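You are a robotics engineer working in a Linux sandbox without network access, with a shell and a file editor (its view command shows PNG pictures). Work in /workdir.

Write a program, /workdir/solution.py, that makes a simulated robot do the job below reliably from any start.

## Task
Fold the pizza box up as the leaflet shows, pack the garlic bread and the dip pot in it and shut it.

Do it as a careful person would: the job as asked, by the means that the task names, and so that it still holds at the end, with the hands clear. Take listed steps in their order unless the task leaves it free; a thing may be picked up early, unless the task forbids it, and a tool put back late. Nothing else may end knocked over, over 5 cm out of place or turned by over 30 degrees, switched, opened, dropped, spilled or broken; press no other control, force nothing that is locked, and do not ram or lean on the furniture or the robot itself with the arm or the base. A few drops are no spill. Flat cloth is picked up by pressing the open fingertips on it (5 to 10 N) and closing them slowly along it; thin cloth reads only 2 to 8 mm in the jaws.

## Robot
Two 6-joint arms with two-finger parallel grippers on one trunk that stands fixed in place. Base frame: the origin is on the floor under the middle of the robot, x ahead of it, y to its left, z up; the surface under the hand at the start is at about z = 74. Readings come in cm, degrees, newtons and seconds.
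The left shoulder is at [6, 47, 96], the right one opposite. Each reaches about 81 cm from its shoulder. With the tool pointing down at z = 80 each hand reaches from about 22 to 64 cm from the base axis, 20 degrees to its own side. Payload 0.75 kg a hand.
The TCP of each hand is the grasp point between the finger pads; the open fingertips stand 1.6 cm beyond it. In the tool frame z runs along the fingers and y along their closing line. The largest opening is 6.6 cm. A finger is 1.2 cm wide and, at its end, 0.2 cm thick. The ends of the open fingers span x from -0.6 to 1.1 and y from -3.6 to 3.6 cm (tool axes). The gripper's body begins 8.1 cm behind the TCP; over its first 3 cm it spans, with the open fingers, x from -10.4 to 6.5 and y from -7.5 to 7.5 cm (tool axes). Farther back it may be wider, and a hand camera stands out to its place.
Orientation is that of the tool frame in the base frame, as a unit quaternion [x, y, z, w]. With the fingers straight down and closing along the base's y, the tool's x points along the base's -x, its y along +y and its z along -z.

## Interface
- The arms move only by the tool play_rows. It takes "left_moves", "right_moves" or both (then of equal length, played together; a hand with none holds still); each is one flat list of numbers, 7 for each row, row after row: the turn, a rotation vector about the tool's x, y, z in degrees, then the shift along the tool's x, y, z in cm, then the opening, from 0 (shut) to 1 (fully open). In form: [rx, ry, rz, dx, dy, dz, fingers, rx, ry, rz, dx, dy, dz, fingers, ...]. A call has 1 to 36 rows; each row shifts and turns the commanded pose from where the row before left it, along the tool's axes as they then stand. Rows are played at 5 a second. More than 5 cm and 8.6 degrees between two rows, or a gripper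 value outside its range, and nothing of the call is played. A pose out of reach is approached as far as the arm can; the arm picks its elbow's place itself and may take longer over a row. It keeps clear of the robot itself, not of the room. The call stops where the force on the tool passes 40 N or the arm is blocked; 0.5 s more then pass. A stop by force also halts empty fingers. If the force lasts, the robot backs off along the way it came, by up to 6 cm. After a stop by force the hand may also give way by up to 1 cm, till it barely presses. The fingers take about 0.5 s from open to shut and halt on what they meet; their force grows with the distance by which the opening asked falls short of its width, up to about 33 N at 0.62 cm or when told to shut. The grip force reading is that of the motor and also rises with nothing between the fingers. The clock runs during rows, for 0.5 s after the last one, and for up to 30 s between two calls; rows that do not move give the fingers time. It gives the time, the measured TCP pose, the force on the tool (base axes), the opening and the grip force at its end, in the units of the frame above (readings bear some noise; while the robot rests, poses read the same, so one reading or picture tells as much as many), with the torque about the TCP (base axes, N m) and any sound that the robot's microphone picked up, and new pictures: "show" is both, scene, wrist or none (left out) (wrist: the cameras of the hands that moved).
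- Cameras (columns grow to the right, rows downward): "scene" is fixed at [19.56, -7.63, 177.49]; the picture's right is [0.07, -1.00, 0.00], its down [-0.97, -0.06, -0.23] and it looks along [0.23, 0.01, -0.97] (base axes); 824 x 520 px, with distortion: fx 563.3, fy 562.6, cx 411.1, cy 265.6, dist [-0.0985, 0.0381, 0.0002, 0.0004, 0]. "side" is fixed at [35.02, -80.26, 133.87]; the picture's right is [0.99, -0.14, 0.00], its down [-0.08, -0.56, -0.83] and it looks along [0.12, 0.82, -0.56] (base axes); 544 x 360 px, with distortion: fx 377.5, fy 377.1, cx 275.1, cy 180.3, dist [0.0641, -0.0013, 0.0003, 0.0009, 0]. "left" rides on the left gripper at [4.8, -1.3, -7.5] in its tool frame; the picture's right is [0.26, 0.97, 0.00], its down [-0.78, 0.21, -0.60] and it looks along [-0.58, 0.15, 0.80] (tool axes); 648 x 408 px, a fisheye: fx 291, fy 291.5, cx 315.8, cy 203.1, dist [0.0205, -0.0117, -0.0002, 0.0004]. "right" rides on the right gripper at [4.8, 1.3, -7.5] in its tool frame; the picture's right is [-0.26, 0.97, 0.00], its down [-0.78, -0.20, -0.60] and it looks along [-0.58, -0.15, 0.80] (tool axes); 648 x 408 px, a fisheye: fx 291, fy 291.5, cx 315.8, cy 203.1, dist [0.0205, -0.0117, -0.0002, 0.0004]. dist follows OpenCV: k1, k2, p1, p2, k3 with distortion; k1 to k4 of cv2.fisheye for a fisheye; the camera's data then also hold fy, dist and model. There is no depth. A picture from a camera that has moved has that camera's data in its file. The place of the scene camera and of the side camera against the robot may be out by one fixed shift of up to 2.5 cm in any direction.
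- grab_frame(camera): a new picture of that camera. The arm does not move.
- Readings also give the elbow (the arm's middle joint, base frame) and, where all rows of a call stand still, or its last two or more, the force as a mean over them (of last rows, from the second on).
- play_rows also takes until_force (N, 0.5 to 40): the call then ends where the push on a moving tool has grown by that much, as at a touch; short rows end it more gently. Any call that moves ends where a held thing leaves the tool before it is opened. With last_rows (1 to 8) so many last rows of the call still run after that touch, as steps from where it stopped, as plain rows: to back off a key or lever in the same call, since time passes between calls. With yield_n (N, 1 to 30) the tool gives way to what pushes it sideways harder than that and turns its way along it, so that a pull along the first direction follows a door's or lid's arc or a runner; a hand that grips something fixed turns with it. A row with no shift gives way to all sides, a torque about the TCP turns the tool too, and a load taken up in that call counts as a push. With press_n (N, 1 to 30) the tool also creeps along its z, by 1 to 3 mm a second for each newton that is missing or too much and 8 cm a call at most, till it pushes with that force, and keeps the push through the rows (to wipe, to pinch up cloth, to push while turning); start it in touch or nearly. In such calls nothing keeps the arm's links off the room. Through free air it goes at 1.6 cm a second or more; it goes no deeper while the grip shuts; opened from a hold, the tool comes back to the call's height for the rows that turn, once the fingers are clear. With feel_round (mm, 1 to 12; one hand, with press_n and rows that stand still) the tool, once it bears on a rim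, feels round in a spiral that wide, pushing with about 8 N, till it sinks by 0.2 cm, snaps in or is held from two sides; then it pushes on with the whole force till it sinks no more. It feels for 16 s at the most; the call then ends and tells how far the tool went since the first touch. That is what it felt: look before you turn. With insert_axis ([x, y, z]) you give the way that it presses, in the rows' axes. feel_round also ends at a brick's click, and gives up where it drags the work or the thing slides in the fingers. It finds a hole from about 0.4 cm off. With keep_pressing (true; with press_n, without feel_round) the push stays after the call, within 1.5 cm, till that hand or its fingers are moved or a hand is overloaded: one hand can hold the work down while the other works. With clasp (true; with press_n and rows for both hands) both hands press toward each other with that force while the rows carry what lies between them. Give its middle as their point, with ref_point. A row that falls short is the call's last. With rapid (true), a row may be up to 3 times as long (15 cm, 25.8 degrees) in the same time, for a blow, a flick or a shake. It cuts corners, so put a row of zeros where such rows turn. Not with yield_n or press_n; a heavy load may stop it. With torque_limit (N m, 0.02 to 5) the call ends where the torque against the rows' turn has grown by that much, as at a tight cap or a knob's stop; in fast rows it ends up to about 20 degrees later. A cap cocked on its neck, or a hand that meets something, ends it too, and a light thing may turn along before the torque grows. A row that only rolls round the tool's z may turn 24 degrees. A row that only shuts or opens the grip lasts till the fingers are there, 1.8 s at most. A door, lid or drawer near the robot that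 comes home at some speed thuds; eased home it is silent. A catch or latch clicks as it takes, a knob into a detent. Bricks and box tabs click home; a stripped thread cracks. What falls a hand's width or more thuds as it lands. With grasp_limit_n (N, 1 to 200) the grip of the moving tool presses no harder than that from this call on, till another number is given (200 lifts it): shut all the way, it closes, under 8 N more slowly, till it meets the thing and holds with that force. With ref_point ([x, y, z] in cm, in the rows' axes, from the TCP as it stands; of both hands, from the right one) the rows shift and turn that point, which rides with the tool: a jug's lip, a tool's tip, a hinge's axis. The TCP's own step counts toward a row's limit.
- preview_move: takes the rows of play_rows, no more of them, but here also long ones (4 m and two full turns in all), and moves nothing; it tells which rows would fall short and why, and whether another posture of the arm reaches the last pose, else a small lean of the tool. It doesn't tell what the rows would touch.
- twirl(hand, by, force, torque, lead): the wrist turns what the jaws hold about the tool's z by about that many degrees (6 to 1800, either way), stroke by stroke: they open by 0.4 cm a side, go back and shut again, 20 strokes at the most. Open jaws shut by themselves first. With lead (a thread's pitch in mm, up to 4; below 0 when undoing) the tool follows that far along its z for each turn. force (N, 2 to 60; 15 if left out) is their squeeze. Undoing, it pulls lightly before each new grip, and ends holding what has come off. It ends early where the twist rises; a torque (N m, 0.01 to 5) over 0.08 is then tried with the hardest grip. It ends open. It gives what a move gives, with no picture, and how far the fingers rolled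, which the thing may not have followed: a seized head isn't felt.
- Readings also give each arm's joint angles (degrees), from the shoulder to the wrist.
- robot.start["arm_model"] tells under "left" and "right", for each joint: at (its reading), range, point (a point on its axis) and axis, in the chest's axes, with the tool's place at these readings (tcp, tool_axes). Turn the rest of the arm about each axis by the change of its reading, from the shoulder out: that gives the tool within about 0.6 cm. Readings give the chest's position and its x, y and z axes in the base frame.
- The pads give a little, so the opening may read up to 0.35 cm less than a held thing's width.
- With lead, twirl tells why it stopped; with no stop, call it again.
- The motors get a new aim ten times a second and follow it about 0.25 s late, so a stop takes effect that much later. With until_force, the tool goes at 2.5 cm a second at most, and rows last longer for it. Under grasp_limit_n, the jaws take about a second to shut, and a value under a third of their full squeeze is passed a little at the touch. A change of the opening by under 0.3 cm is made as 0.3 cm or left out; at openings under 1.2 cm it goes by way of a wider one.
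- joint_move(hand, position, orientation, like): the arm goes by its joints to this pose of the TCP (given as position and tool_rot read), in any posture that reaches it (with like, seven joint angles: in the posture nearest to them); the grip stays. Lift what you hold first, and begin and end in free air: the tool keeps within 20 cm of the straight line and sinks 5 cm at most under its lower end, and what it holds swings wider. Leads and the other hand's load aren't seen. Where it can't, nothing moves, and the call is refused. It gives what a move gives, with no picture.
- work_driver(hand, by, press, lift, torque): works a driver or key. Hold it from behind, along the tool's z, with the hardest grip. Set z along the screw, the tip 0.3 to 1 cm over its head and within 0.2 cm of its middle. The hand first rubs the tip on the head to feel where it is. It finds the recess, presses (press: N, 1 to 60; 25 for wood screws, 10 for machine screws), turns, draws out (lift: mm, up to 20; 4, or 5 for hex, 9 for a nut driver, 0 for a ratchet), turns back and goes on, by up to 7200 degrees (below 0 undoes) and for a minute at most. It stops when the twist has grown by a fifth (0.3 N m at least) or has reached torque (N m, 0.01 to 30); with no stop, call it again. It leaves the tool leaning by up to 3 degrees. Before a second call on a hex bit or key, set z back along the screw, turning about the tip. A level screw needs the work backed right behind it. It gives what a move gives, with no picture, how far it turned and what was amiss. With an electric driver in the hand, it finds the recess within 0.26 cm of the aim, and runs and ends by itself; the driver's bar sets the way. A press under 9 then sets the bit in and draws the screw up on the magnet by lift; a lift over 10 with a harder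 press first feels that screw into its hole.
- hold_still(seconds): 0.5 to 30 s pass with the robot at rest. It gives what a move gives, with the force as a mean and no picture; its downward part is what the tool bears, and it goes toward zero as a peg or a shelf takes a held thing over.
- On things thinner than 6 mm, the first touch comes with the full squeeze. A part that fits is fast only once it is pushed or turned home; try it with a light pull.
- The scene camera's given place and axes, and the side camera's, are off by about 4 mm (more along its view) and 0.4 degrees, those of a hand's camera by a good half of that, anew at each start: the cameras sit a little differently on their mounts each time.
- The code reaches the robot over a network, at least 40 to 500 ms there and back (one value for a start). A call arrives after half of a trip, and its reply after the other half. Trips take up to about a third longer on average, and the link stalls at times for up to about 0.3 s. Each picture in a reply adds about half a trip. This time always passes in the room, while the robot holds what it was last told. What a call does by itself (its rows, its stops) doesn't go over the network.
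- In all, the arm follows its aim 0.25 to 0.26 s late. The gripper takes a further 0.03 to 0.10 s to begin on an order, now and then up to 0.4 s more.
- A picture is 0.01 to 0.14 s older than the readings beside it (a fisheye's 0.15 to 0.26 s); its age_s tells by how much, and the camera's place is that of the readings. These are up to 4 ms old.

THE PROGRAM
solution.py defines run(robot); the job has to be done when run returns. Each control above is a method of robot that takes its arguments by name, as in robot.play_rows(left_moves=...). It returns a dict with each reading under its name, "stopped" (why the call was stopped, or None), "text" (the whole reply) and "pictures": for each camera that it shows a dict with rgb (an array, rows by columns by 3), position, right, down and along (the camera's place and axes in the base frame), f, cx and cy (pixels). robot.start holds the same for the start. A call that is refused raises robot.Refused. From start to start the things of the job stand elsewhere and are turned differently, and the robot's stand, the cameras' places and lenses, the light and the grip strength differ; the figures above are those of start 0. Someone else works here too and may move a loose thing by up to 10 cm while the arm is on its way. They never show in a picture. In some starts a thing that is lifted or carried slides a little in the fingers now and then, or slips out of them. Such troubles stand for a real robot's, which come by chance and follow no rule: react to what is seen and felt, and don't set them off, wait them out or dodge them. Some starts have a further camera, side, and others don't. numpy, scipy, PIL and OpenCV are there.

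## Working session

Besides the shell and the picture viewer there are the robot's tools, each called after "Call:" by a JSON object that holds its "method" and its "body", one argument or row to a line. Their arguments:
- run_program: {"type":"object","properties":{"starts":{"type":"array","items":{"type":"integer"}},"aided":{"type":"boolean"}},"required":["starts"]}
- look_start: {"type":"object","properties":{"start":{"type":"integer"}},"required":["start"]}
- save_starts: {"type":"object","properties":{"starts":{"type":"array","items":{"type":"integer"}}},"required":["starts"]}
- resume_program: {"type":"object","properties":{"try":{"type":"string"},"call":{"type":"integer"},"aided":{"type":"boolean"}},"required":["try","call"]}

Start 0 reads:
time: 0.0
left_position: [34.37, 8.72, 104.0]
left_tool_rot: [0.001, 1.0, 0.005, -0.004]
left_contact_force: [0.4, 1.3, -0.1]
left_torque: [0.0, 0.03, -0.02]
left_gripper_width: 6.6
left_gripper_force: 0.0
left_joint angles: [53.4, 25.1, 0.0, 58.5, 0.1, 97.2, 53.3]
left_elbow: [16.8, 32.41, 120.6]
right_position: [34.62, -23.4, 104.57]
right_tool_rot: [0.001, 1.0, -0.003, -0.005]
right_contact_force: [0.4, 0.8, -0.4]
right_torque: [0.01, 0.01, 0.0]
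right_gripper_width: 6.6
right_gripper_force: 0.1
right_joint angles: [39.4, 2.7, 0.0, 89.5, 0.2, 88.5, 39.4]
right_elbow: [11.7, -42.28, 125.71]
chest position: [-0.0, -0.0, 96.0]
chest axes: [[1.0, 0.0, 0.0], [0.0, 1.0, 0.0], [0.0, 0.0, 1.0]]
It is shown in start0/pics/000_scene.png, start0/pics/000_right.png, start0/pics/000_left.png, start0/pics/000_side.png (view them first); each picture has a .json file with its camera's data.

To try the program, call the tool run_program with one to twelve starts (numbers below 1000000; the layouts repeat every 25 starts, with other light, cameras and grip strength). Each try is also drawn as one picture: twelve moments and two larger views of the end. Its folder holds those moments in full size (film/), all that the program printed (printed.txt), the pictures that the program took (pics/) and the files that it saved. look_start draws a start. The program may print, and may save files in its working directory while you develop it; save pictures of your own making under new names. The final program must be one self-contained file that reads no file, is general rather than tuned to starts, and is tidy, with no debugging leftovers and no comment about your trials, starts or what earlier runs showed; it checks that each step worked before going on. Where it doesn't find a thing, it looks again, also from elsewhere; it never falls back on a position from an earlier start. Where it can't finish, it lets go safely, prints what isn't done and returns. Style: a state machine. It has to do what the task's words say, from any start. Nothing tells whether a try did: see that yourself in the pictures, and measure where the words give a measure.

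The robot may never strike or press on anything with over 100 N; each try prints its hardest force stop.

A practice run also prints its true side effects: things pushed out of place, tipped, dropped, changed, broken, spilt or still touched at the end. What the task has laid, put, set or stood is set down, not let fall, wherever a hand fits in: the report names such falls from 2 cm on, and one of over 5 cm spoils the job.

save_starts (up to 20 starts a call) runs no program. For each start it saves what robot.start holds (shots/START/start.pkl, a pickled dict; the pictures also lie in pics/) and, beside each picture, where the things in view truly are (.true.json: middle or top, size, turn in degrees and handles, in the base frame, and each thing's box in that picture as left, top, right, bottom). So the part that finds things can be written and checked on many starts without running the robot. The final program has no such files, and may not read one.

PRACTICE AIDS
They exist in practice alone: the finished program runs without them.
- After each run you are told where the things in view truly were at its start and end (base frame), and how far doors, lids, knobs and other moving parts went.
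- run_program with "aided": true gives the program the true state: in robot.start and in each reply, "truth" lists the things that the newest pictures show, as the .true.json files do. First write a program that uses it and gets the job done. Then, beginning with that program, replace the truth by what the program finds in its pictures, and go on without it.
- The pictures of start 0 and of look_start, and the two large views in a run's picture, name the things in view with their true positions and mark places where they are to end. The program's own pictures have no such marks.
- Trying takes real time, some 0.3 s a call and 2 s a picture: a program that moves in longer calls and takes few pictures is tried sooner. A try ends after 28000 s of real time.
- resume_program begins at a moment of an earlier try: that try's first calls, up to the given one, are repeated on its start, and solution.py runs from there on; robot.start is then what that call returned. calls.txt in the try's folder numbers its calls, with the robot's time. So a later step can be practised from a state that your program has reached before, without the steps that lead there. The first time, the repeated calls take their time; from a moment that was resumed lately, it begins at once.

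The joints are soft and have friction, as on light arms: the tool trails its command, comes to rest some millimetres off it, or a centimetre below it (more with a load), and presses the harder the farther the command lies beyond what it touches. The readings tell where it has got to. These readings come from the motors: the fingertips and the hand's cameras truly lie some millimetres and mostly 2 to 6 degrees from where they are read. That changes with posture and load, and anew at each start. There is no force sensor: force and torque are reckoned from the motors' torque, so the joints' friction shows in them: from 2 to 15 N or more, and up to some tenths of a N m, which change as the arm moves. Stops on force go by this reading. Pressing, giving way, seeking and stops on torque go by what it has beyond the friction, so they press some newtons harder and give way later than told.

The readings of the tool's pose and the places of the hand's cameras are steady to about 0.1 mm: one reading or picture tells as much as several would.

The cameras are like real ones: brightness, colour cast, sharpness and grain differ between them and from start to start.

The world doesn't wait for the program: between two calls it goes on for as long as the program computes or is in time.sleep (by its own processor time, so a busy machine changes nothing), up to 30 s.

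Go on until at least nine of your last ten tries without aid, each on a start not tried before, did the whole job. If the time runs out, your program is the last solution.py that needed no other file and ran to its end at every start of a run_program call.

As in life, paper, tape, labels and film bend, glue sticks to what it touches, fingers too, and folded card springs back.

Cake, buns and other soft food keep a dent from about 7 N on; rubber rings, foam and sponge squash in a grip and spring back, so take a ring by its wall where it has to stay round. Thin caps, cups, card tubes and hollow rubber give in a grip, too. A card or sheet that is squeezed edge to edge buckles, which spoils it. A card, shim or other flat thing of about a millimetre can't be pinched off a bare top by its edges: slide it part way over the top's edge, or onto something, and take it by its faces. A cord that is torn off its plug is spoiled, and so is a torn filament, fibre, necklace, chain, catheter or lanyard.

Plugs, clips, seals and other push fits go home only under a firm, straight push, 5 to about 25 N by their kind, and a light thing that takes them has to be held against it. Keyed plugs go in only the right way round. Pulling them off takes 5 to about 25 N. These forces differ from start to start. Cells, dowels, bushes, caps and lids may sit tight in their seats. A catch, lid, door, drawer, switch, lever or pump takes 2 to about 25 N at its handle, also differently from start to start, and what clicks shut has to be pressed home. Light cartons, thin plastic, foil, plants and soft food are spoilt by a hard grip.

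```bash
cd /workdir; ls -laR . | head -60; cat start0/pics/*.json; nproc; free -g; python3 -V
```

```text
.:
total 16
drwxr-xr-x  4 agent agent 4096 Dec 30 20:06 .
drwxr-xr-x 22 root  root  4096 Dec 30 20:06 ..
drwxr-xr-x  2 agent agent 4096 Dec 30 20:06 pics
drwxr-xr-x  3 agent agent 4096 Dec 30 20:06 start0

./pics:
total 8
drwxr-xr-x 2 agent agent 4096 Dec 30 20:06 .
drwxr-xr-x 4 agent agent 4096 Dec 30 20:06 ..

./start0:
total 12
drwxr-xr-x 3 agent agent 4096 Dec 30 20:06 .
drwxr-xr-x 4 agent agent 4096 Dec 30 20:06 ..
drwxr-xr-x 2 agent agent 4096 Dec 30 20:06 pics

./start0/pics:
total 1632
drwxr-xr-x 2 agent agent   4096 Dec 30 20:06 .
drwxr-xr-x 3 agent agent   4096 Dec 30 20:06 ..
-rw-r--r-- 1 agent agent    270 Jan  1  1970 000_left.json
-rw-r--r-- 1 agent agent 405258 Jan  1  1970 000_left.png
-rw-r--r-- 1 agent agent    274 Jan  1  1970 000_right.json
-rw-r--r-- 1 agent agent 336183 Jan  1  1970 000_right.png
-rw-r--r-- 1 agent agent    274 Jan  1  1970 000_scene.json
-rw-r--r-- 1 agent agent 650188 Jan  1  1970 000_scene.png
-rw-r--r-- 1 agent agent    273 Jan  1  1970 000_side.json
-rw-r--r-- 1 agent agent 246025 Jan  1  1970 000_side.png
{"position": [29.6, 7.33, 111.51], "right": [-0.2554, 0.9667, 0.0152], "down": [0.7814, 0.1973, 0.592], "along": [0.5693, 0.1631, -0.8058], "f": 291.0, "cx": 315.8, "cy": 203.1, "fy": 291.5, "dist": [0.0205, -0.0117, -0.0002, 0.0004], "model": "fisheye", "age_s": 0.212}{"position": [29.91, -22.09, 112.1], "right": [0.2563, 0.9666, -0.0056], "down": [0.7819, -0.2039, 0.5892], "along": [0.5684, -0.1553, -0.808], "f": 291.0, "cx": 315.8, "cy": 203.1, "fy": 291.5, "dist": [0.0205, -0.0117, -0.0002, 0.0004], "model": "fisheye", "age_s": 0.251}{"position": [19.56, -7.63, 177.49], "right": [0.0654, -0.9979, 0.0], "down": [-0.9718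, -0.0637, -0.2272], "along": [0.2267, 0.0149, -0.9738], "f": 563.3, "cx": 411.1, "cy": 265.6, "fy": 562.6, "dist": [-0.0985, 0.0381, 0.0002, 0.0004, 0], "model": "radial", "age_s": 0.046}{"position": [35.02, -80.26, 133.87], "right": [0.9896, -0.144, 0.0], "down": [-0.0809, -0.5561, -0.8271], "along": [0.1191, 0.8185, -0.562], "f": 377.5, "cx": 275.1, "cy": 180.3, "fy": 377.1, "dist": [0.0641, -0.0013, 0.0003, 0.0009, 0], "model": "radial", "age_s": 0.041}2
               total        used        free      shared  buff/cache   available
Mem:               3           0           3           0           0           3
Swap:              0           0           0
Python 3.13.15
```

View /workdir/start0/pics/000_scene.png

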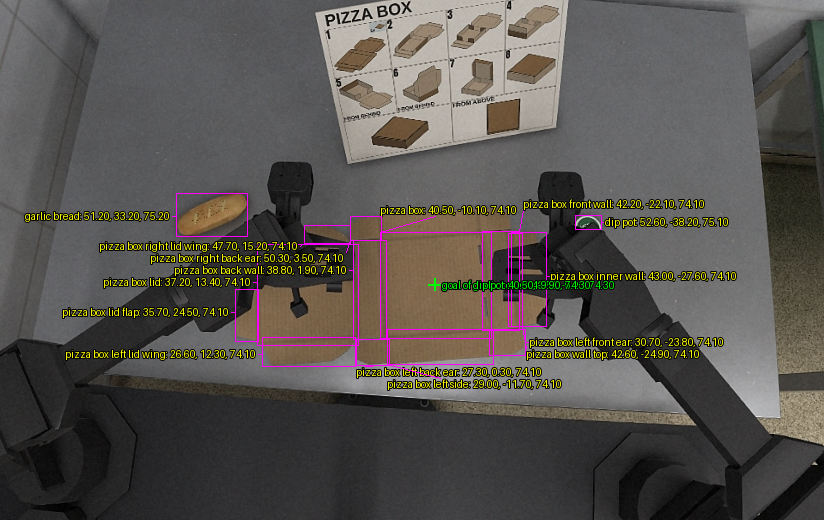

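View /workdir/start0/pics/000_side.png

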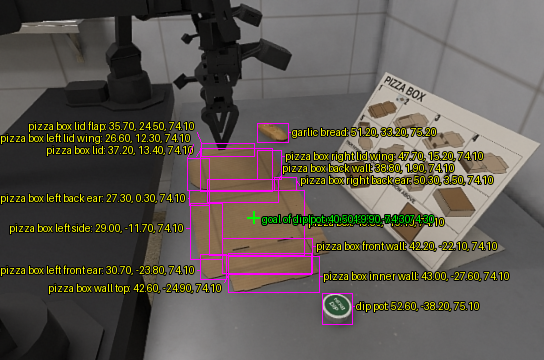

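View /workdir/start0/pics/000_left.png

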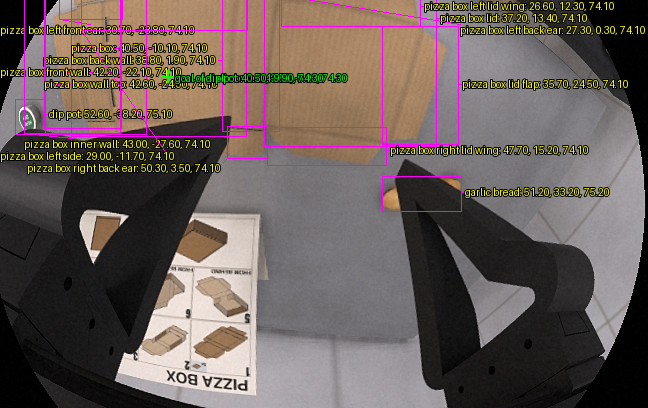

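View /workdir/start0/pics/000_right.png

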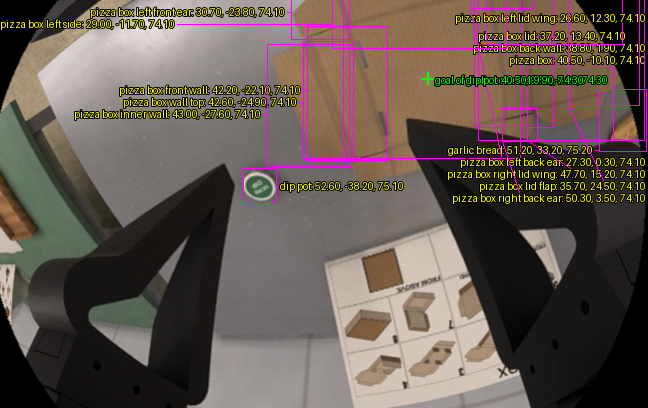

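Call:
{"method": "save_starts", "body": {
  "starts": [0,1,2,3,4,5,6,7,8,9,10,11,12,13,14,15,16,17,18,19]
}}

```text
shots/0: start.pkl, pics/000_scene.true.json, pics/000_right.true.json, pics/000_left.true.json, pics/000_side.true.json
shots/1: start.pkl, pics/000_scene.true.json, pics/000_right.true.json, pics/000_left.true.json, pics/000_side.true.json
shots/2: start.pkl, pics/000_scene.true.json, pics/000_right.true.json, pics/000_left.true.json, pics/000_side.true.json
shots/3: start.pkl, pics/000_scene.true.json, pics/000_right.true.json, pics/000_left.true.json, pics/000_side.true.json
shots/4: start.pkl, pics/000_scene.true.json, pics/000_right.true.json, pics/000_left.true.json, pics/000_side.true.json
shots/5: start.pkl, pics/000_scene.true.json, pics/000_right.true.json, pics/000_left.true.json, pics/000_side.true.json
shots/6: start.pkl, pics/000_scene.true.json, pics/000_right.true.json, pics/000_left.true.json, pics/000_side.true.json
shots/7: start.pkl, pics/000_scene.true.json, pics/000_right.true.json, pics/000_left.true.json, pics/000_side.true.json
shots/8: start.pkl, pics/000_scene.true.json, pics/000_right.true.json, pics/000_left.true.json, pics/000_side.true.json
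shots/9: start.pkl, pics/000_scene.true.json, pics/000_right.true.json, pics/000_left.true.json, pics/000_side.true.json
shots/10: start.pkl, pics/000_scene.true.json, pics/000_right.true.json, pics/000_left.true.json, pics/000_side.true.json
shots/11: start.pkl, pics/000_scene.true.json, pics/000_right.true.json, pics/000_left.true.json, pics/000_side.true.json
shots/12: start.pkl, pics/000_scene.true.json, pics/000_right.true.json, pics/000_left.true.json, pics/000_side.true.json
shots/13: start.pkl, pics/000_scene.true.json, pics/000_right.true.json, pics/000_left.true.json, pics/000_side.true.json
shots/14: start.pkl, pics/000_scene.true.json, pics/000_right.true.json, pics/000_left.true.json, pics/000_side.true.json
shots/15: start.pkl, pics/000_scene.true.json, pics/000_right.true.json, pics/000_left.true.json, pics/000_side.true.json
shots/16: start.pkl, pics/000_scene.true.json, pics/000_right.true.json, pics/000_left.true.json, pics/000_side.true.json
shots/17: start.pkl, pics/000_scene.true.json, pics/000_right.true.json, pics/000_left.true.json, pics/000_side.true.json
shots/18: start.pkl, pics/000_scene.true.json, pics/000_right.true.json, pics/000_left.true.json, pics/000_side.true.json
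shots/19: start.pkl, pics/000_scene.true.json, pics/000_right.true.json, pics/000_left.true.json, pics/000_side.true.json
```

```bash
cd /workdir; ls -R shots | head -40; cat shots/0/pics/*scene*.true.json; pip list 2>/dev/null
```

```text
shots:
0
1
10
11
12
13
14
15
16
17
18
19
2
3
4
5
6
7
8
9

shots/0:
pics
start.pkl

shots/0/pics:
000_left.json
000_left.png
000_left.true.json
000_right.json
000_right.png
000_right.true.json
000_scene.json
000_scene.png
000_scene.true.json
000_side.json
000_side.png
000_side.true.json

{"time_s": 0.0, "things": [{"name": "pizza box", "centre": [40.5, -10.1, 74.1], "size": [18.3, 19.3, 0.3], "yaw": 8.0, "tilt": 0, "foot_top_z": [74.0, 74.3], "box": [380, 232, 491, 338]}, {"name": "garlic bread", "centre": [51.2, 33.2, 75.2], "size": [14.0, 5.4, 2.4], "yaw": 118.0, "tilt": 0, "foot_top_z": [74.0, 76.4], "box": [176, 193, 247, 236]}, {"name": "pizza box inside", "top": [40.5, -9.9, 74.3], "size": [15.6, 15.6], "yaw": 8.0}, {"name": "dip pot", "centre": [52.6, -38.2, 75.1], "size": [5.2, 5.2, 2.2], "yaw": -71.0, "tilt": 0, "foot_top_z": [74.0, 76.2], "box": [575, 215, 601, 229]}, {"name": "pizza box lid", "centre": [37.2, 13.4, 74.1], "moves": "turns", "axis": [0.99, 0.14, 0.0], "pivot": [38.5, 4.3, 74.1], "now": 0.0, "shut_open": [90.0, 0.0], "box": [257, 244, 358, 345]}, {"name": "pizza box left front ear", "centre": [30.7, -23.8, 74.1], "handles": [[32.0, -25.9, 74.1]], "moves": "turns", "axis": [-0.99, -0.14, 0.0], "pivot": [30.2, -20.9, 74.1], "now": -0.0, "shut_open": [90.0, 0.0], "box": [489, 329, 525, 355]}, {"name": "pizza box back wall", "centre": [38.8, 1.9, 74.1], "moves": "turns", "axis": [0.99, 0.14, 0.0], "pivot": [39.2, -0.5, 74.1], "now": -0.0, "shut_open": [90.0, 0.0], "box": [353, 240, 386, 339]}, {"name": "pizza box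 left lid wing", "centre": [26.6, 12.3, 74.1], "handles": [[25.1, 13.2, 74.1]], "moves": "turns", "axis": [-0.14, 0.99, 0.0], "pivot": [28.6, 12.2, 74.1], "now": 0.0, "shut_open": [90.0, 0.0], "box": [262, 337, 355, 366]}, {"name": "pizza box front wall", "centre": [42.2, -22.1, 74.1], "moves": "turns", "axis": [-0.99, -0.14, 0.0], "pivot": [41.9, -19.6, 74.1], "now": -0.0, "shut_open": [90.0, 0.0], "box": [482, 231, 519, 330]}, {"name": "pizza box wall top", "centre": [42.6, -24.9, 74.1], "moves": "turns", "axis": [-0.99, -0.14, 0.0], "pivot": [42.5, -24.5, 74.1], "now": -0.0, "shut_open": [90.0, 0.0], "box": [508, 233, 522, 326]}, {"name": "pizza box inner wall", "centre": [43.0, -27.6, 74.1], "handles": [[43.2, -29.2, 74.1]], "moves": "turns", "axis": [-0.99, -0.14, 0.0], "pivot": [42.6, -25.2, 74.1], "now": 0.0, "shut_open": [90.0, 0.0], "box": [511, 232, 546, 326]}, {"name": "pizza box left back ear", "centre": [27.3, 0.3, 74.1], "handles": [[28.0, 2.5, 74.1]], "moves": "turns", "axis": [0.99, 0.14, 0.0], "pivot": [27.7, -2.5, 74.1], "now": 0.0, "shut_open": [90.0, 0.0], "box": [356, 339, 389, 365]}, {"name": "pizza box left side", "centre": [29.0, -11.7, 74.1], "moves": "turns", "axis": [-0.14, 0.99, 0.0], "pivot": [31.4, -11.4, 74.1], "now": 0.0, "shut_open": [90.0, 0.0], "box": [387, 329, 493, 364]}, {"name": "pizza box right lid wing", "centre": [47.7, 15.2, 74.1], "handles": [[48.9, 16.5, 74.1]], "moves": "turns", "axis": [0.14, -0.99, 0.0], "pivot": [45.8, 14.6, 74.1], "now": 0.0, "shut_open": [90.0, 0.0], "box": [304, 225, 350, 243]}, {"name": "pizza box lid flap", "centre": [35.7, 24.5, 74.1], "handles": [[35.5, 25.7, 74.1]], "moves": "turns", "axis": [0.99, 0.14, 0.0], "pivot": [35.9, 22.5, 74.1], "now": 0.0, "shut_open": [90.0, 0.0], "box": [235, 289, 258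, 341]}, {"name": "pizza box right back ear", "centre": [50.3, 3.5, 74.1], "handles": [[49.6, 5.5, 74.1]], "moves": "turns", "axis": [0.99, 0.14, 0.0], "pivot": [50.8, 0.8, 74.1], "now": 0.0, "shut_open": [90.0, 0.0], "box": [350, 216, 381, 240]}]}
```

Call:
{"method": "save_starts", "body": {
  "starts": [20,21,22,23,24,25,26,27,28,29,30,31,32,33,34,35,36,37,38,39]
}}

```text
shots/20: start.pkl, pics/000_scene.true.json, pics/000_right.true.json, pics/000_left.true.json, pics/000_side.true.json
shots/21: start.pkl, pics/000_scene.true.json, pics/000_right.true.json, pics/000_left.true.json, pics/000_side.true.json
shots/22: start.pkl, pics/000_scene.true.json, pics/000_right.true.json, pics/000_left.true.json, pics/000_side.true.json
shots/23: start.pkl, pics/000_scene.true.json, pics/000_right.true.json, pics/000_left.true.json, pics/000_side.true.json
shots/24: start.pkl, pics/000_scene.true.json, pics/000_right.true.json, pics/000_left.true.json, pics/000_side.true.json
shots/25: start.pkl, pics/000_scene.true.json, pics/000_right.true.json, pics/000_left.true.json, pics/000_side.true.json
shots/26: start.pkl, pics/000_scene.true.json, pics/000_right.true.json, pics/000_left.true.json, pics/000_side.true.json
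shots/27: start.pkl, pics/000_scene.true.json, pics/000_right.true.json, pics/000_left.true.json, pics/000_side.true.json
shots/28: start.pkl, pics/000_scene.true.json, pics/000_right.true.json, pics/000_left.true.json, pics/000_side.true.json
shots/29: start.pkl, pics/000_scene.true.json, pics/000_right.true.json, pics/000_left.true.json, pics/000_side.true.json
shots/30: start.pkl, pics/000_scene.true.json, pics/000_right.true.json, pics/000_left.true.json, pics/000_side.true.json
shots/31: start.pkl, pics/000_scene.true.json, pics/000_right.true.json, pics/000_left.true.json, pics/000_side.true.json
shots/32: start.pkl, pics/000_scene.true.json, pics/000_right.true.json, pics/000_left.true.json, pics/000_side.true.json
shots/33: start.pkl, pics/000_scene.true.json, pics/000_right.true.json, pics/000_left.true.json, pics/000_side.true.json
shots/34: start.pkl, pics/000_scene.true.json, pics/000_right.true.json, pics/000_left.true.json, pics/000_side.true.json
shots/35: start.pkl, pics/000_scene.true.json, pics/000_right.true.json, pics/000_left.true.json, pics/000_side.true.json
shots/36: start.pkl, pics/000_scene.true.json, pics/000_right.true.json, pics/000_left.true.json, pics/000_side.true.json
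shots/37: start.pkl, pics/000_scene.true.json, pics/000_right.true.json, pics/000_left.true.json, pics/000_side.true.json
shots/38: start.pkl, pics/000_scene.true.json, pics/000_right.true.json, pics/000_left.true.json, pics/000_side.true.json
shots/39: start.pkl, pics/000_scene.true.json, pics/000_right.true.json, pics/000_left.true.json, pics/000_side.true.json
```

```bash
cd /workdir; python3 -c "
import pickle,json,numpy as np
s=pickle.load(open('shots/0/start.pkl','rb'))
for k,v in s.items():
    if k=='pictures':
        for c,p in v.items(): print(c,{a:(b.shape if a=='rgb' else b) for a,b in p.items()})
    else: print(k,':',v)
import cv2,scipy;print(cv2.__version__,scipy.__version__,np.__version__)
"; python3 -c "import matplotlib" ; python3 -c "import mujoco"; which gcc g++
```

```text
stopped : None
text : time: 0.0
left_position: [34.37, 8.72, 104.0]
left_tool_rot: [0.001, 1.0, 0.005, -0.004]
left_contact_force: [0.4, 1.3, -0.1]
left_torque: [0.0, 0.03, -0.02]
left_gripper_width: 6.6
left_gripper_force: 0.0
left_joint angles: [53.4, 25.1, 0.0, 58.5, 0.1, 97.2, 53.3]
left_elbow: [16.8, 32.41, 120.6]
right_position: [34.62, -23.4, 104.57]
right_tool_rot: [0.001, 1.0, -0.003, -0.005]
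right_contact_force: [0.4, 0.8, -0.4]
right_torque: [0.01, 0.01, 0.0]
right_gripper_width: 6.6
right_gripper_force: 0.1
right_joint angles: [39.4, 2.7, 0.0, 89.5, 0.2, 88.5, 39.4]
right_elbow: [11.7, -42.28, 125.71]
chest position: [-0.0, -0.0, 96.0]
chest axes: [[1.0, 0.0, 0.0], [0.0, 1.0, 0.0], [0.0, 0.0, 1.0]]
time : 0.0
left_position : [34.37, 8.72, 104.0]
left_tool_rot : [0.001, 1.0, 0.005, -0.004]
left_contact_force : [0.4, 1.3, -0.1]
left_torque : [0.0, 0.03, -0.02]
left_gripper_width : 6.6
left_gripper_force : 0.0
left_joint angles : [53.4, 25.1, 0.0, 58.5, 0.1, 97.2, 53.3]
left_elbow : [16.8, 32.41, 120.6]
right_position : [34.62, -23.4, 104.57]
right_tool_rot : [0.001, 1.0, -0.003, -0.005]
right_contact_force : [0.4, 0.8, -0.4]
right_torque : [0.01, 0.01, 0.0]
right_gripper_width : 6.6
right_gripper_force : 0.1
right_joint angles : [39.4, 2.7, 0.0, 89.5, 0.2, 88.5, 39.4]
right_elbow : [11.7, -42.28, 125.71]
chest position : [-0.0, -0.0, 96.0]
chest axes : [[1.0, 0.0, 0.0], [0.0, 1.0, 0.0], [0.0, 0.0, 1.0]]
scene {'position': array([ 19.56,  -7.63, 177.49]), 'right': array([ 0.0654, -0.9979,  0.    ]), 'down': array([-0.9718, -0.0637, -0.2272]), 'along': array([ 0.2267,  0.0149, -0.9738]), 'f': 563.3, 'cx': 411.1, 'cy': 265.6, 'fy': 562.6, 'dist': array([-0.0985,  0.0381,  0.0002,  0.0004,  0.    ]), 'model': 'radial', 'age_s': 0.046, 'rgb': (520, 824, 3)}
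right {'position': array([ 29.91, -22.09, 112.1 ]), 'right': array([ 0.2563,  0.9666, -0.0056]), 'down': array([ 0.7819, -0.2039,  0.5892]), 'along': array([ 0.5684, -0.1553, -0.808 ]), 'f': 291.0, 'cx': 315.8, 'cy': 203.1, 'fy': 291.5, 'dist': array([ 0.0205, -0.0117, -0.0002,  0.0004]), 'model': 'fisheye', 'age_s': 0.251, 'rgb': (408, 648, 3)}
left {'position': array([ 29.6 ,   7.33, 111.51]), 'right': array([-0.2554,  0.9667,  0.0152]), 'down': array([0.7814, 0.1973, 0.592 ]), 'along': array([ 0.5693,  0.1631, -0.8058]), 'f': 291.0, 'cx': 315.8, 'cy': 203.1, 'fy': 291.5, 'dist': array([ 0.0205, -0.0117, -0.0002,  0.0004]), 'model': 'fisheye', 'age_s': 0.212, 'rgb': (408, 648, 3)}
side {'position': array([ 35.02, -80.26, 133.87]), 'right': array([ 0.9896, -0.144 ,  0.    ]), 'down': array([-0.0809, -0.5561, -0.8271]), 'along': array([ 0.1191,  0.8185, -0.562 ]), 'f': 377.5, 'cx': 275.1, 'cy': 180.3, 'fy': 377.1, 'dist': array([ 0.0641, -0.0013,  0.0003,  0.0009,  0.    ]), 'model': 'radial', 'age_s': 0.041, 'rgb': (360, 544, 3)}
arm_model : {'left': {'at': [53.45, 25.13, 0.0, 58.49, 0.09, 97.24, 53.35], 'range': [[-175.0, 175.0], [-104.0, 70.0], [0.0, 0.0], [2.0, 178.0], [-175.0, 175.0], [-105.0, 126.0], [-175.0, 175.0]], 'point': [[6.0, 47.0, -4.81], [6.0, 47.0, 0.0], [6.0, 47.0, 0.0], [16.8, 32.44, 24.63], [28.63, 16.47, 26.86], [34.55, 8.49, 27.97], [34.45, 8.6, 17.5]], 'axis': [[0.0, 0.0, -1.0], [0.8033, 0.5955, 0.0], [0.0, 0.0, 0.0], [0.8033, 0.5955, 0.0], [-0.5918, 0.7984, -0.1112], [0.8034, 0.5954, -0.0016], [0.0102, -0.011, 0.9999]], 'slides': [False, False, False, False, False, False, False], 'tcp': [34.36, 8.71, 8.0], 'tool_axes': [[-1.0, 0.0011, 0.0094], [0.0012, 0.9999, 0.011], [-0.0094, 0.011, -0.9999]]}, 'right': {'at': [39.39, 2.69, 0.0, 89.49, 0.15, 88.51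, 39.39], 'range': [[-175.0, 175.0], [-104.0, 70.0], [0.0, 0.0], [2.0, 178.0], [-175.0, 175.0], [-105.0, 126.0], [-175.0, 175.0]], 'point': [[6.0, -47.0, -4.8], [6.0, -47.0, 0.0], [6.0, -47.0, 0.0], [11.68, -42.33, 29.69], [27.13, -29.65, 28.93], [34.85, -23.31, 28.55], [34.74, -23.37, 18.08]], 'axis': [[0.0, 0.0, 1.0], [-0.6346, 0.7728, 0.0], [0.0, 0.0, 0.0], [-0.6346, 0.7728, 0.0], [0.7723, 0.6341, -0.0379], [-0.6345, 0.7729, 0.0027], [-0.0109, -0.0055, -0.9999]], 'slides': [False, False, False, False, False, False, False], 'tcp': [34.64, -23.42, 8.58], 'tool_axes': [[-0.9999, 0.001, 0.0101], [0.0009, 1.0, -0.0055], [-0.0101, -0.0055, -0.9999]]}}
4.12.0 1.16.1 2.3.5Traceback (most recent call last):
  File "<string>", line 1, in <module>
    import matplotlib
ModuleNotFoundError: No module named 'matplotlib'
which: no gcc in (/usr/local/sbin:/usr/local/bin:/usr/sbin:/usr/bin:/sbin:/bin)
which: no g++ in (/usr/local/sbin:/usr/local/bin:/usr/sbin:/usr/bin:/sbin:/bin)
```

```bash
cd /workdir; python3 -c "
import cv2,numpy as np
ims=[cv2.imread(f'shots/{i}/pics/000_scene.png') for i in range(12)]
print([i.shape for i in ims])
ims=[cv2.resize(i,(660,416)) for i in ims]
cv2.imwrite('m1.png',np.vstack([np.hstack(ims[r*3:r*3+3]) for r in range(4)]))
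"
```

```text
[(520, 824, 3), (520, 824, 3), (520, 824, 3), (520, 824, 3), (520, 824, 3), (520, 824, 3), (520, 824, 3), (520, 824, 3), (520, 824, 3), (520, 824, 3), (520, 824, 3), (520, 824, 3)]
```

View /workdir/m1.png

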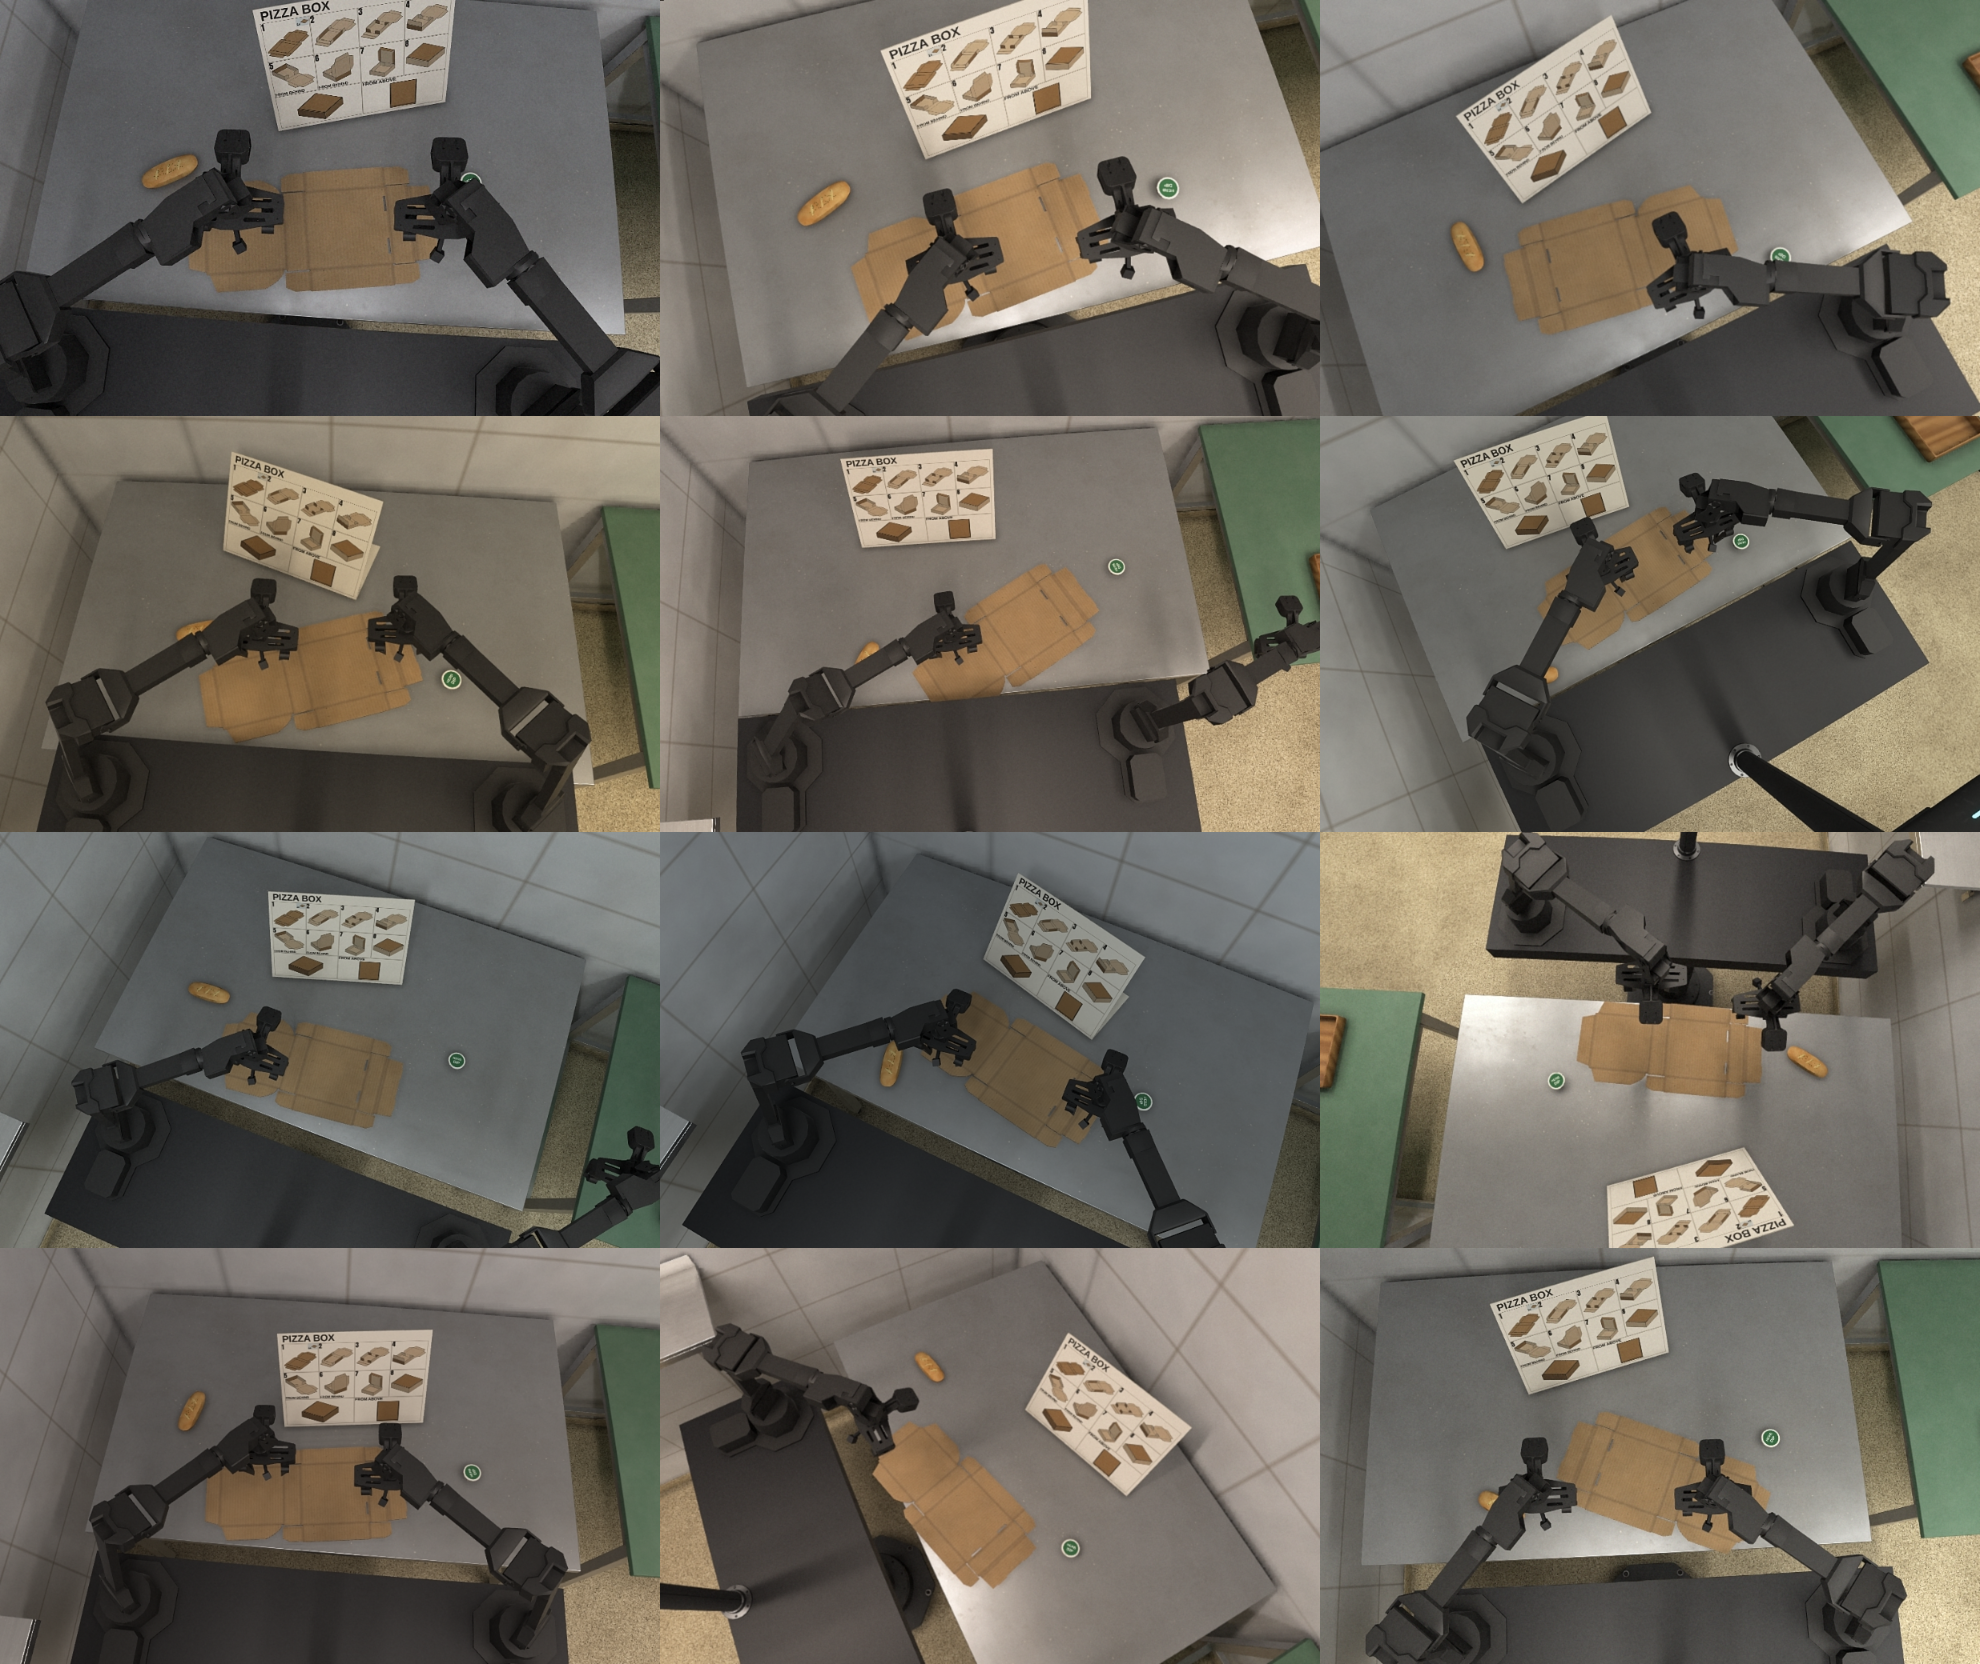

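```bash
cd /workdir; python3 -c "
import mujoco; print(mujoco.__version__)"; python3 -c "
import sys,pkgutil
print([m.name for m in pkgutil.iter_modules() if 'site-packages' in str(m.module_finder)])"
python3 -c "
import pickle,json,glob,numpy as np
for i in range(40):
    s=pickle.load(open(f'shots/{i}/start.pkl','rb'))
    T={}
    for f in glob.glob(f'shots/{i}/pics/*.true.json'):
        for t in json.load(open(f))['things']: T[t['name']]=t
    b=T['pizza box'];g=T.get('garlic bread');d=T.get('dip pot')
    print(i,b['centre'],b['size'],b['yaw'],'|',g and (g['centre'],g['size'],g['yaw']),'|',d and (d['centre'],d['size']),list(s['pictures'])[3:],s['pictures']['scene']['position'], set(T)-{k for k in T if k.startswith('pizza box')}-{'garlic bread','dip pot'})
"
```

```text
3.10.0
['OpenGL', 'PIL', 'absl', 'etils', 'fsspec', 'glfw', 'importlib_resources', 'mujoco', 'numpy', 'scipy', 'typing_extensions', 'zipp']
0 [40.5, -10.1, 74.1] [18.3, 19.3, 0.3] 8.0 | ([51.2, 33.2, 75.2], [14.0, 5.4, 2.4], 118.0) | ([52.6, -38.2, 75.1], [5.2, 5.2, 2.2]) ['side'] [ 19.56  -7.63 177.49] set()
1 [38.6, -1.4, 74.1] [18.3, 19.3, 0.3] 7.0 | ([56.6, 39.3, 75.2], [14.0, 5.4, 2.4], 115.0) | ([41.4, -38.5, 75.1], [5.2, 5.2, 2.2]) ['side'] [ 29.35   5.7  185.28] set()
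2 [45.0, 5.6, 74.1] [18.3, 19.3, 0.3] 171.0 | ([62.2, 31.6, 75.2], [14.0, 5.4, 2.4], -174.0) | ([26.2, -38.0, 75.1], [5.2, 5.2, 2.2]) ['side'] [ 17.48   0.45 200.48] set()
3 [41.4, -5.5, 74.1] [18.3, 19.3, 0.3] 18.0 | ([49.4, 32.9, 75.2], [14.0, 5.4, 2.4], -74.0) | ([39.4, -34.3, 75.1], [5.2, 5.2, 2.2]) ['side'] [ -4.11  -4.89 203.42] set()
4 [39.6, -22.9, 74.1] [18.3, 19.3, 0.3] 29.0 | ([31.7, 26.7, 75.2], [14.0, 5.4, 2.4], 151.0) | ([54.8, -51.4, 75.1], [5.2, 5.2, 2.2]) ['side'] [ -1.39  -8.07 223.18] set()
5 [42.5, -5.0, 74.1] [18.3, 19.3, 0.3] 6.0 | ([26.4, 41.8, 75.2], [14.0, 5.4, 2.4], -103.0) | ([34.5, -33.7, 75.1], [5.2, 5.2, 2.2]) ['side'] [  7.58  13.37 181.68] set()
6 [43.7, 0.7, 74.1] [18.3, 19.3, 0.3] 6.0 | ([54.4, 47.5, 75.2], [14.0, 5.4, 2.4], 93.0) | ([60.4, -33.3, 75.1], [5.2, 5.2, 2.2]) ['side'] [  8.13 -11.49 228.29] set()
7 [50.1, -0.7, 74.1] [18.3, 19.3, 0.3] -10.0 | ([36.9, 37.7, 75.2], [14.0, 5.4, 2.4], -162.0) | ([56.1, -30.3, 75.1], [5.2, 5.2, 2.2]) ['side'] [-3.000e-02 -9.160e+00  2.116e+02] set()
8 [43.6, 6.7, 74.1] [18.3, 19.3, 0.3] 178.0 | ([45.6, 40.9, 75.2], [14.0, 5.4, 2.4], -121.0) | ([56.0, -35.7, 75.1], [5.2, 5.2, 2.2]) ['side'] [ 62.07  -7.13 183.72] set()
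9 [42.1, -0.1, 74.1] [18.3, 19.3, 0.3] 7.0 | ([64.8, 45.7, 75.2], [14.0, 5.4, 2.4], 167.0) | ([50.8, -39.4, 75.1], [5.2, 5.2, 2.2]) ['side'] [ -6.29  -2.65 214.69] set()
10 [45.2, -4.9, 74.1] [18.3, 19.3, 0.3] 16.0 | ([56.1, 48.4, 75.2], [14.0, 5.4, 2.4], -78.0) | ([67.2, -26.5, 75.1], [5.2, 5.2, 2.2]) ['side'] [ 37.57 -32.97 198.51] set()
11 [46.8, 3.8, 74.1] [18.3, 19.3, 0.3] 158.0 | ([38.9, 40.5, 75.2], [14.0, 5.4, 2.4], -121.0) | ([54.4, -34.0, 75.1], [5.2, 5.2, 2.2]) ['side'] [ 20.49   1.52 214.4 ] set()
12 [38.7, 10.7, 74.1] [18.3, 19.3, 0.3] 167.0 | ([61.0, 38.2, 75.2], [14.0, 5.4, 2.4], 97.0) | ([40.5, -35.7, 75.1], [5.2, 5.2, 2.2]) ['side'] [ 23.4   23.15 180.5 ] set()
13 [40.4, -11.9, 74.1] [18.3, 19.3, 0.3] 42.0 | ([50.4, 32.1, 75.2], [14.0, 5.4, 2.4], -12.0) | ([24.2, -30.6, 75.1], [5.2, 5.2, 2.2]) ['side'] [ 18.77  -8.81 177.18] set()
14 [47.8, 3.8, 74.1] [18.3, 19.3, 0.3] -176.0 | ([52.0, 37.2, 75.2], [14.0, 5.4, 2.4], 28.0) | ([44.2, -41.0, 75.1], [5.2, 5.2, 2.2]) ['side'] [ 26.23 -29.79 181.82] set()
15 [36.7, 4.7, 74.1] [18.3, 19.3, 0.3] 170.0 | ([45.7, 52.6, 75.2], [14.0, 5.4, 2.4], 23.0) | ([49.5, -28.6, 75.1], [5.2, 5.2, 2.2]) ['side'] [ 57.84   4.98 185.08] set()
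16 [35.9, 7.5, 74.1] [18.3, 19.3, 0.3] -175.0 | ([43.4, 43.3, 75.2], [14.0, 5.4, 2.4], 72.0) | ([26.8, -33.9, 75.1], [5.2, 5.2, 2.2]) ['side'] [  7.17  22.99 180.23] set()
17 [45.9, 7.1, 74.1] [18.3, 19.3, 0.3] -10.0 | ([50.2, 55.6, 75.2], [14.0, 5.4, 2.4], 111.0) | ([46.0, -28.3, 75.1], [5.2, 5.2, 2.2]) ['side'] [ 12.41   8.19 181.68] set()
18 [44.8, -5.3, 74.1] [18.3, 19.3, 0.3] 0.0 | ([38.6, 42.3, 75.2], [14.0, 5.4, 2.4], -16.0) | ([28.2, -35.3, 75.1], [5.2, 5.2, 2.2]) ['side'] [ -8.54  11.3  211.81] set()
19 [38.3, -2.2, 74.1] [18.3, 19.3, 0.3] -26.0 | ([34.9, 45.0, 75.2], [14.0, 5.4, 2.4], -87.0) | ([27.3, -33.4, 75.1], [5.2, 5.2, 2.2]) ['side'] [  4.81 -14.34 177.85] set()
20 [40.2, 0.4, 74.1] [18.3, 19.3, 0.3] 14.0 | ([48.4, 42.1, 75.2], [14.0, 5.4, 2.4], 58.0) | ([44.5, -29.4, 75.1], [5.2, 5.2, 2.2]) ['side'] [ -1.67  33.17 206.28] set()
21 [40.0, -16.8, 74.1] [18.3, 19.3, 0.3] -13.0 | ([57.3, 31.0, 75.2], [14.0, 5.4, 2.4], 162.0) | ([52.8, -48.9, 75.1], [5.2, 5.2, 2.2]) ['side'] [ 23.   -21.96 177.85] set()
22 [39.2, 5.0, 74.1] [18.3, 19.3, 0.3] 49.0 | ([36.6, 51.8, 75.2], [14.0, 5.4, 2.4], 55.0) | ([27.2, -31.1, 75.1], [5.2, 5.2, 2.2]) ['side'] [ 11.25  21.53 189.62] set()
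23 [47.4, -8.0, 74.1] [18.3, 19.3, 0.3] 19.0 | ([59.2, 31.2, 75.2], [14.0, 5.4, 2.4], -9.0) | ([43.5, -39.7, 75.1], [5.2, 5.2, 2.2]) ['side'] [ 11.67  -6.65 177.13] set()
24 [48.7, -4.5, 74.1] [18.3, 19.3, 0.3] 5.0 | ([40.9, 42.0, 75.2], [14.0, 5.4, 2.4], -24.0) | ([57.8, -30.8, 75.1], [5.2, 5.2, 2.2]) ['side'] [ 22.5   -1.88 197.82] set()
25 [40.5, -10.1, 74.1] [18.3, 19.3, 0.3] 8.0 | ([51.2, 33.2, 75.2], [14.0, 5.4, 2.4], 118.0) | ([52.6, -38.2, 75.1], [5.2, 5.2, 2.2]) ['side'] [ 37.37   4.73 180.6 ] set()
26 [38.6, -1.4, 74.1] [18.3, 19.3, 0.3] 7.0 | ([56.6, 39.3, 75.2], [14.0, 5.4, 2.4], 115.0) | ([41.4, -38.5, 75.1], [5.2, 5.2, 2.2]) ['side'] [ 19.25 -11.92 182.53] set()
27 [45.0, 5.6, 74.1] [18.3, 19.3, 0.3] 171.0 | ([62.2, 31.6, 75.2], [14.0, 5.4, 2.4], -174.0) | ([26.2, -38.0, 75.1], [5.2, 5.2, 2.2]) ['side'] [ -9.11  28.56 229.68] set()
28 [41.4, -5.5, 74.1] [18.3, 19.3, 0.3] 18.0 | ([49.4, 32.9, 75.2], [14.0, 5.4, 2.4], -74.0) | ([39.4, -34.3, 75.1], [5.2, 5.2, 2.2]) ['side'] [  6.05  15.05 206.73] set()
29 [39.6, -22.9, 74.1] [18.3, 19.3, 0.3] 29.0 | ([31.7, 26.7, 75.2], [14.0, 5.4, 2.4], 151.0) | ([54.8, -51.4, 75.1], [5.2, 5.2, 2.2]) ['side'] [  8.67   3.58 215.11] set()
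30 [42.5, -5.0, 74.1] [18.3, 19.3, 0.3] 6.0 | ([26.4, 41.8, 75.2], [14.0, 5.4, 2.4], -103.0) | ([34.5, -33.7, 75.1], [5.2, 5.2, 2.2]) ['side'] [-14.27   8.5  211.31] set()
31 [43.7, 0.7, 74.1] [18.3, 19.3, 0.3] 6.0 | ([54.4, 47.5, 75.2], [14.0, 5.4, 2.4], 93.0) | ([60.4, -33.3, 75.1], [5.2, 5.2, 2.2]) ['side'] [ 14.92  10.29 178.65] set()
32 [50.1, -0.7, 74.1] [18.3, 19.3, 0.3] -10.0 | ([36.9, 37.7, 75.2], [14.0, 5.4, 2.4], -162.0) | ([56.1, -30.3, 75.1], [5.2, 5.2, 2.2]) ['side'] [ 13.84  11.61 216.67] set()
33 [43.6, 6.7, 74.1] [18.3, 19.3, 0.3] 178.0 | ([45.6, 40.9, 75.2], [14.0, 5.4, 2.4], -121.0) | ([56.0, -35.7, 75.1], [5.2, 5.2, 2.2]) ['side'] [ 23.5  -17.83 215.02] set()
34 [42.1, -0.1, 74.1] [18.3, 19.3, 0.3] 7.0 | ([64.8, 45.7, 75.2], [14.0, 5.4, 2.4], 167.0) | ([50.8, -39.4, 75.1], [5.2, 5.2, 2.2]) ['side'] [  7.83   9.49 182.62] set()
35 [45.2, -4.9, 74.1] [18.3, 19.3, 0.3] 16.0 | ([56.1, 48.4, 75.2], [14.0, 5.4, 2.4], -78.0) | ([67.2, -26.5, 75.1], [5.2, 5.2, 2.2]) ['side'] [ 28.78 -45.17 193.32] set()
36 [46.8, 3.8, 74.1] [18.3, 19.3, 0.3] 158.0 | ([38.9, 40.5, 75.2], [14.0, 5.4, 2.4], -121.0) | ([54.4, -34.0, 75.1], [5.2, 5.2, 2.2]) ['side'] [ 21.91  -8.95 214.06] set()
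37 [38.7, 10.7, 74.1] [18.3, 19.3, 0.3] 167.0 | ([61.0, 38.2, 75.2], [14.0, 5.4, 2.4], 97.0) | ([40.5, -35.7, 75.1], [5.2, 5.2, 2.2]) ['side'] [ 20.8   34.39 191.1 ] set()
38 [40.4, -11.9, 74.1] [18.3, 19.3, 0.3] 42.0 | ([50.4, 32.1, 75.2], [14.0, 5.4, 2.4], -12.0) | ([24.2, -30.6, 75.1], [5.2, 5.2, 2.2]) ['side'] [ 15.11  -5.72 176.75] set()
39 [47.8, 3.8, 74.1] [18.3, 19.3, 0.3] -176.0 | ([52.0, 37.2, 75.2], [14.0, 5.4, 2.4], 28.0) | ([44.2, -41.0, 75.1], [5.2, 5.2, 2.2]) ['side'] [ 27.04 -30.87 181.68] set()
```

```bash
cd /workdir; python3 -c "
import cv2,numpy as np
im=cv2.imread('shots/0/pics/000_scene.png')[0:170,305:580]
cv2.imwrite('m1.png',cv2.resize(im,None,fx=6,fy=6,interpolation=cv2.INTER_CUBIC))
"
```

```text
(no output)
```

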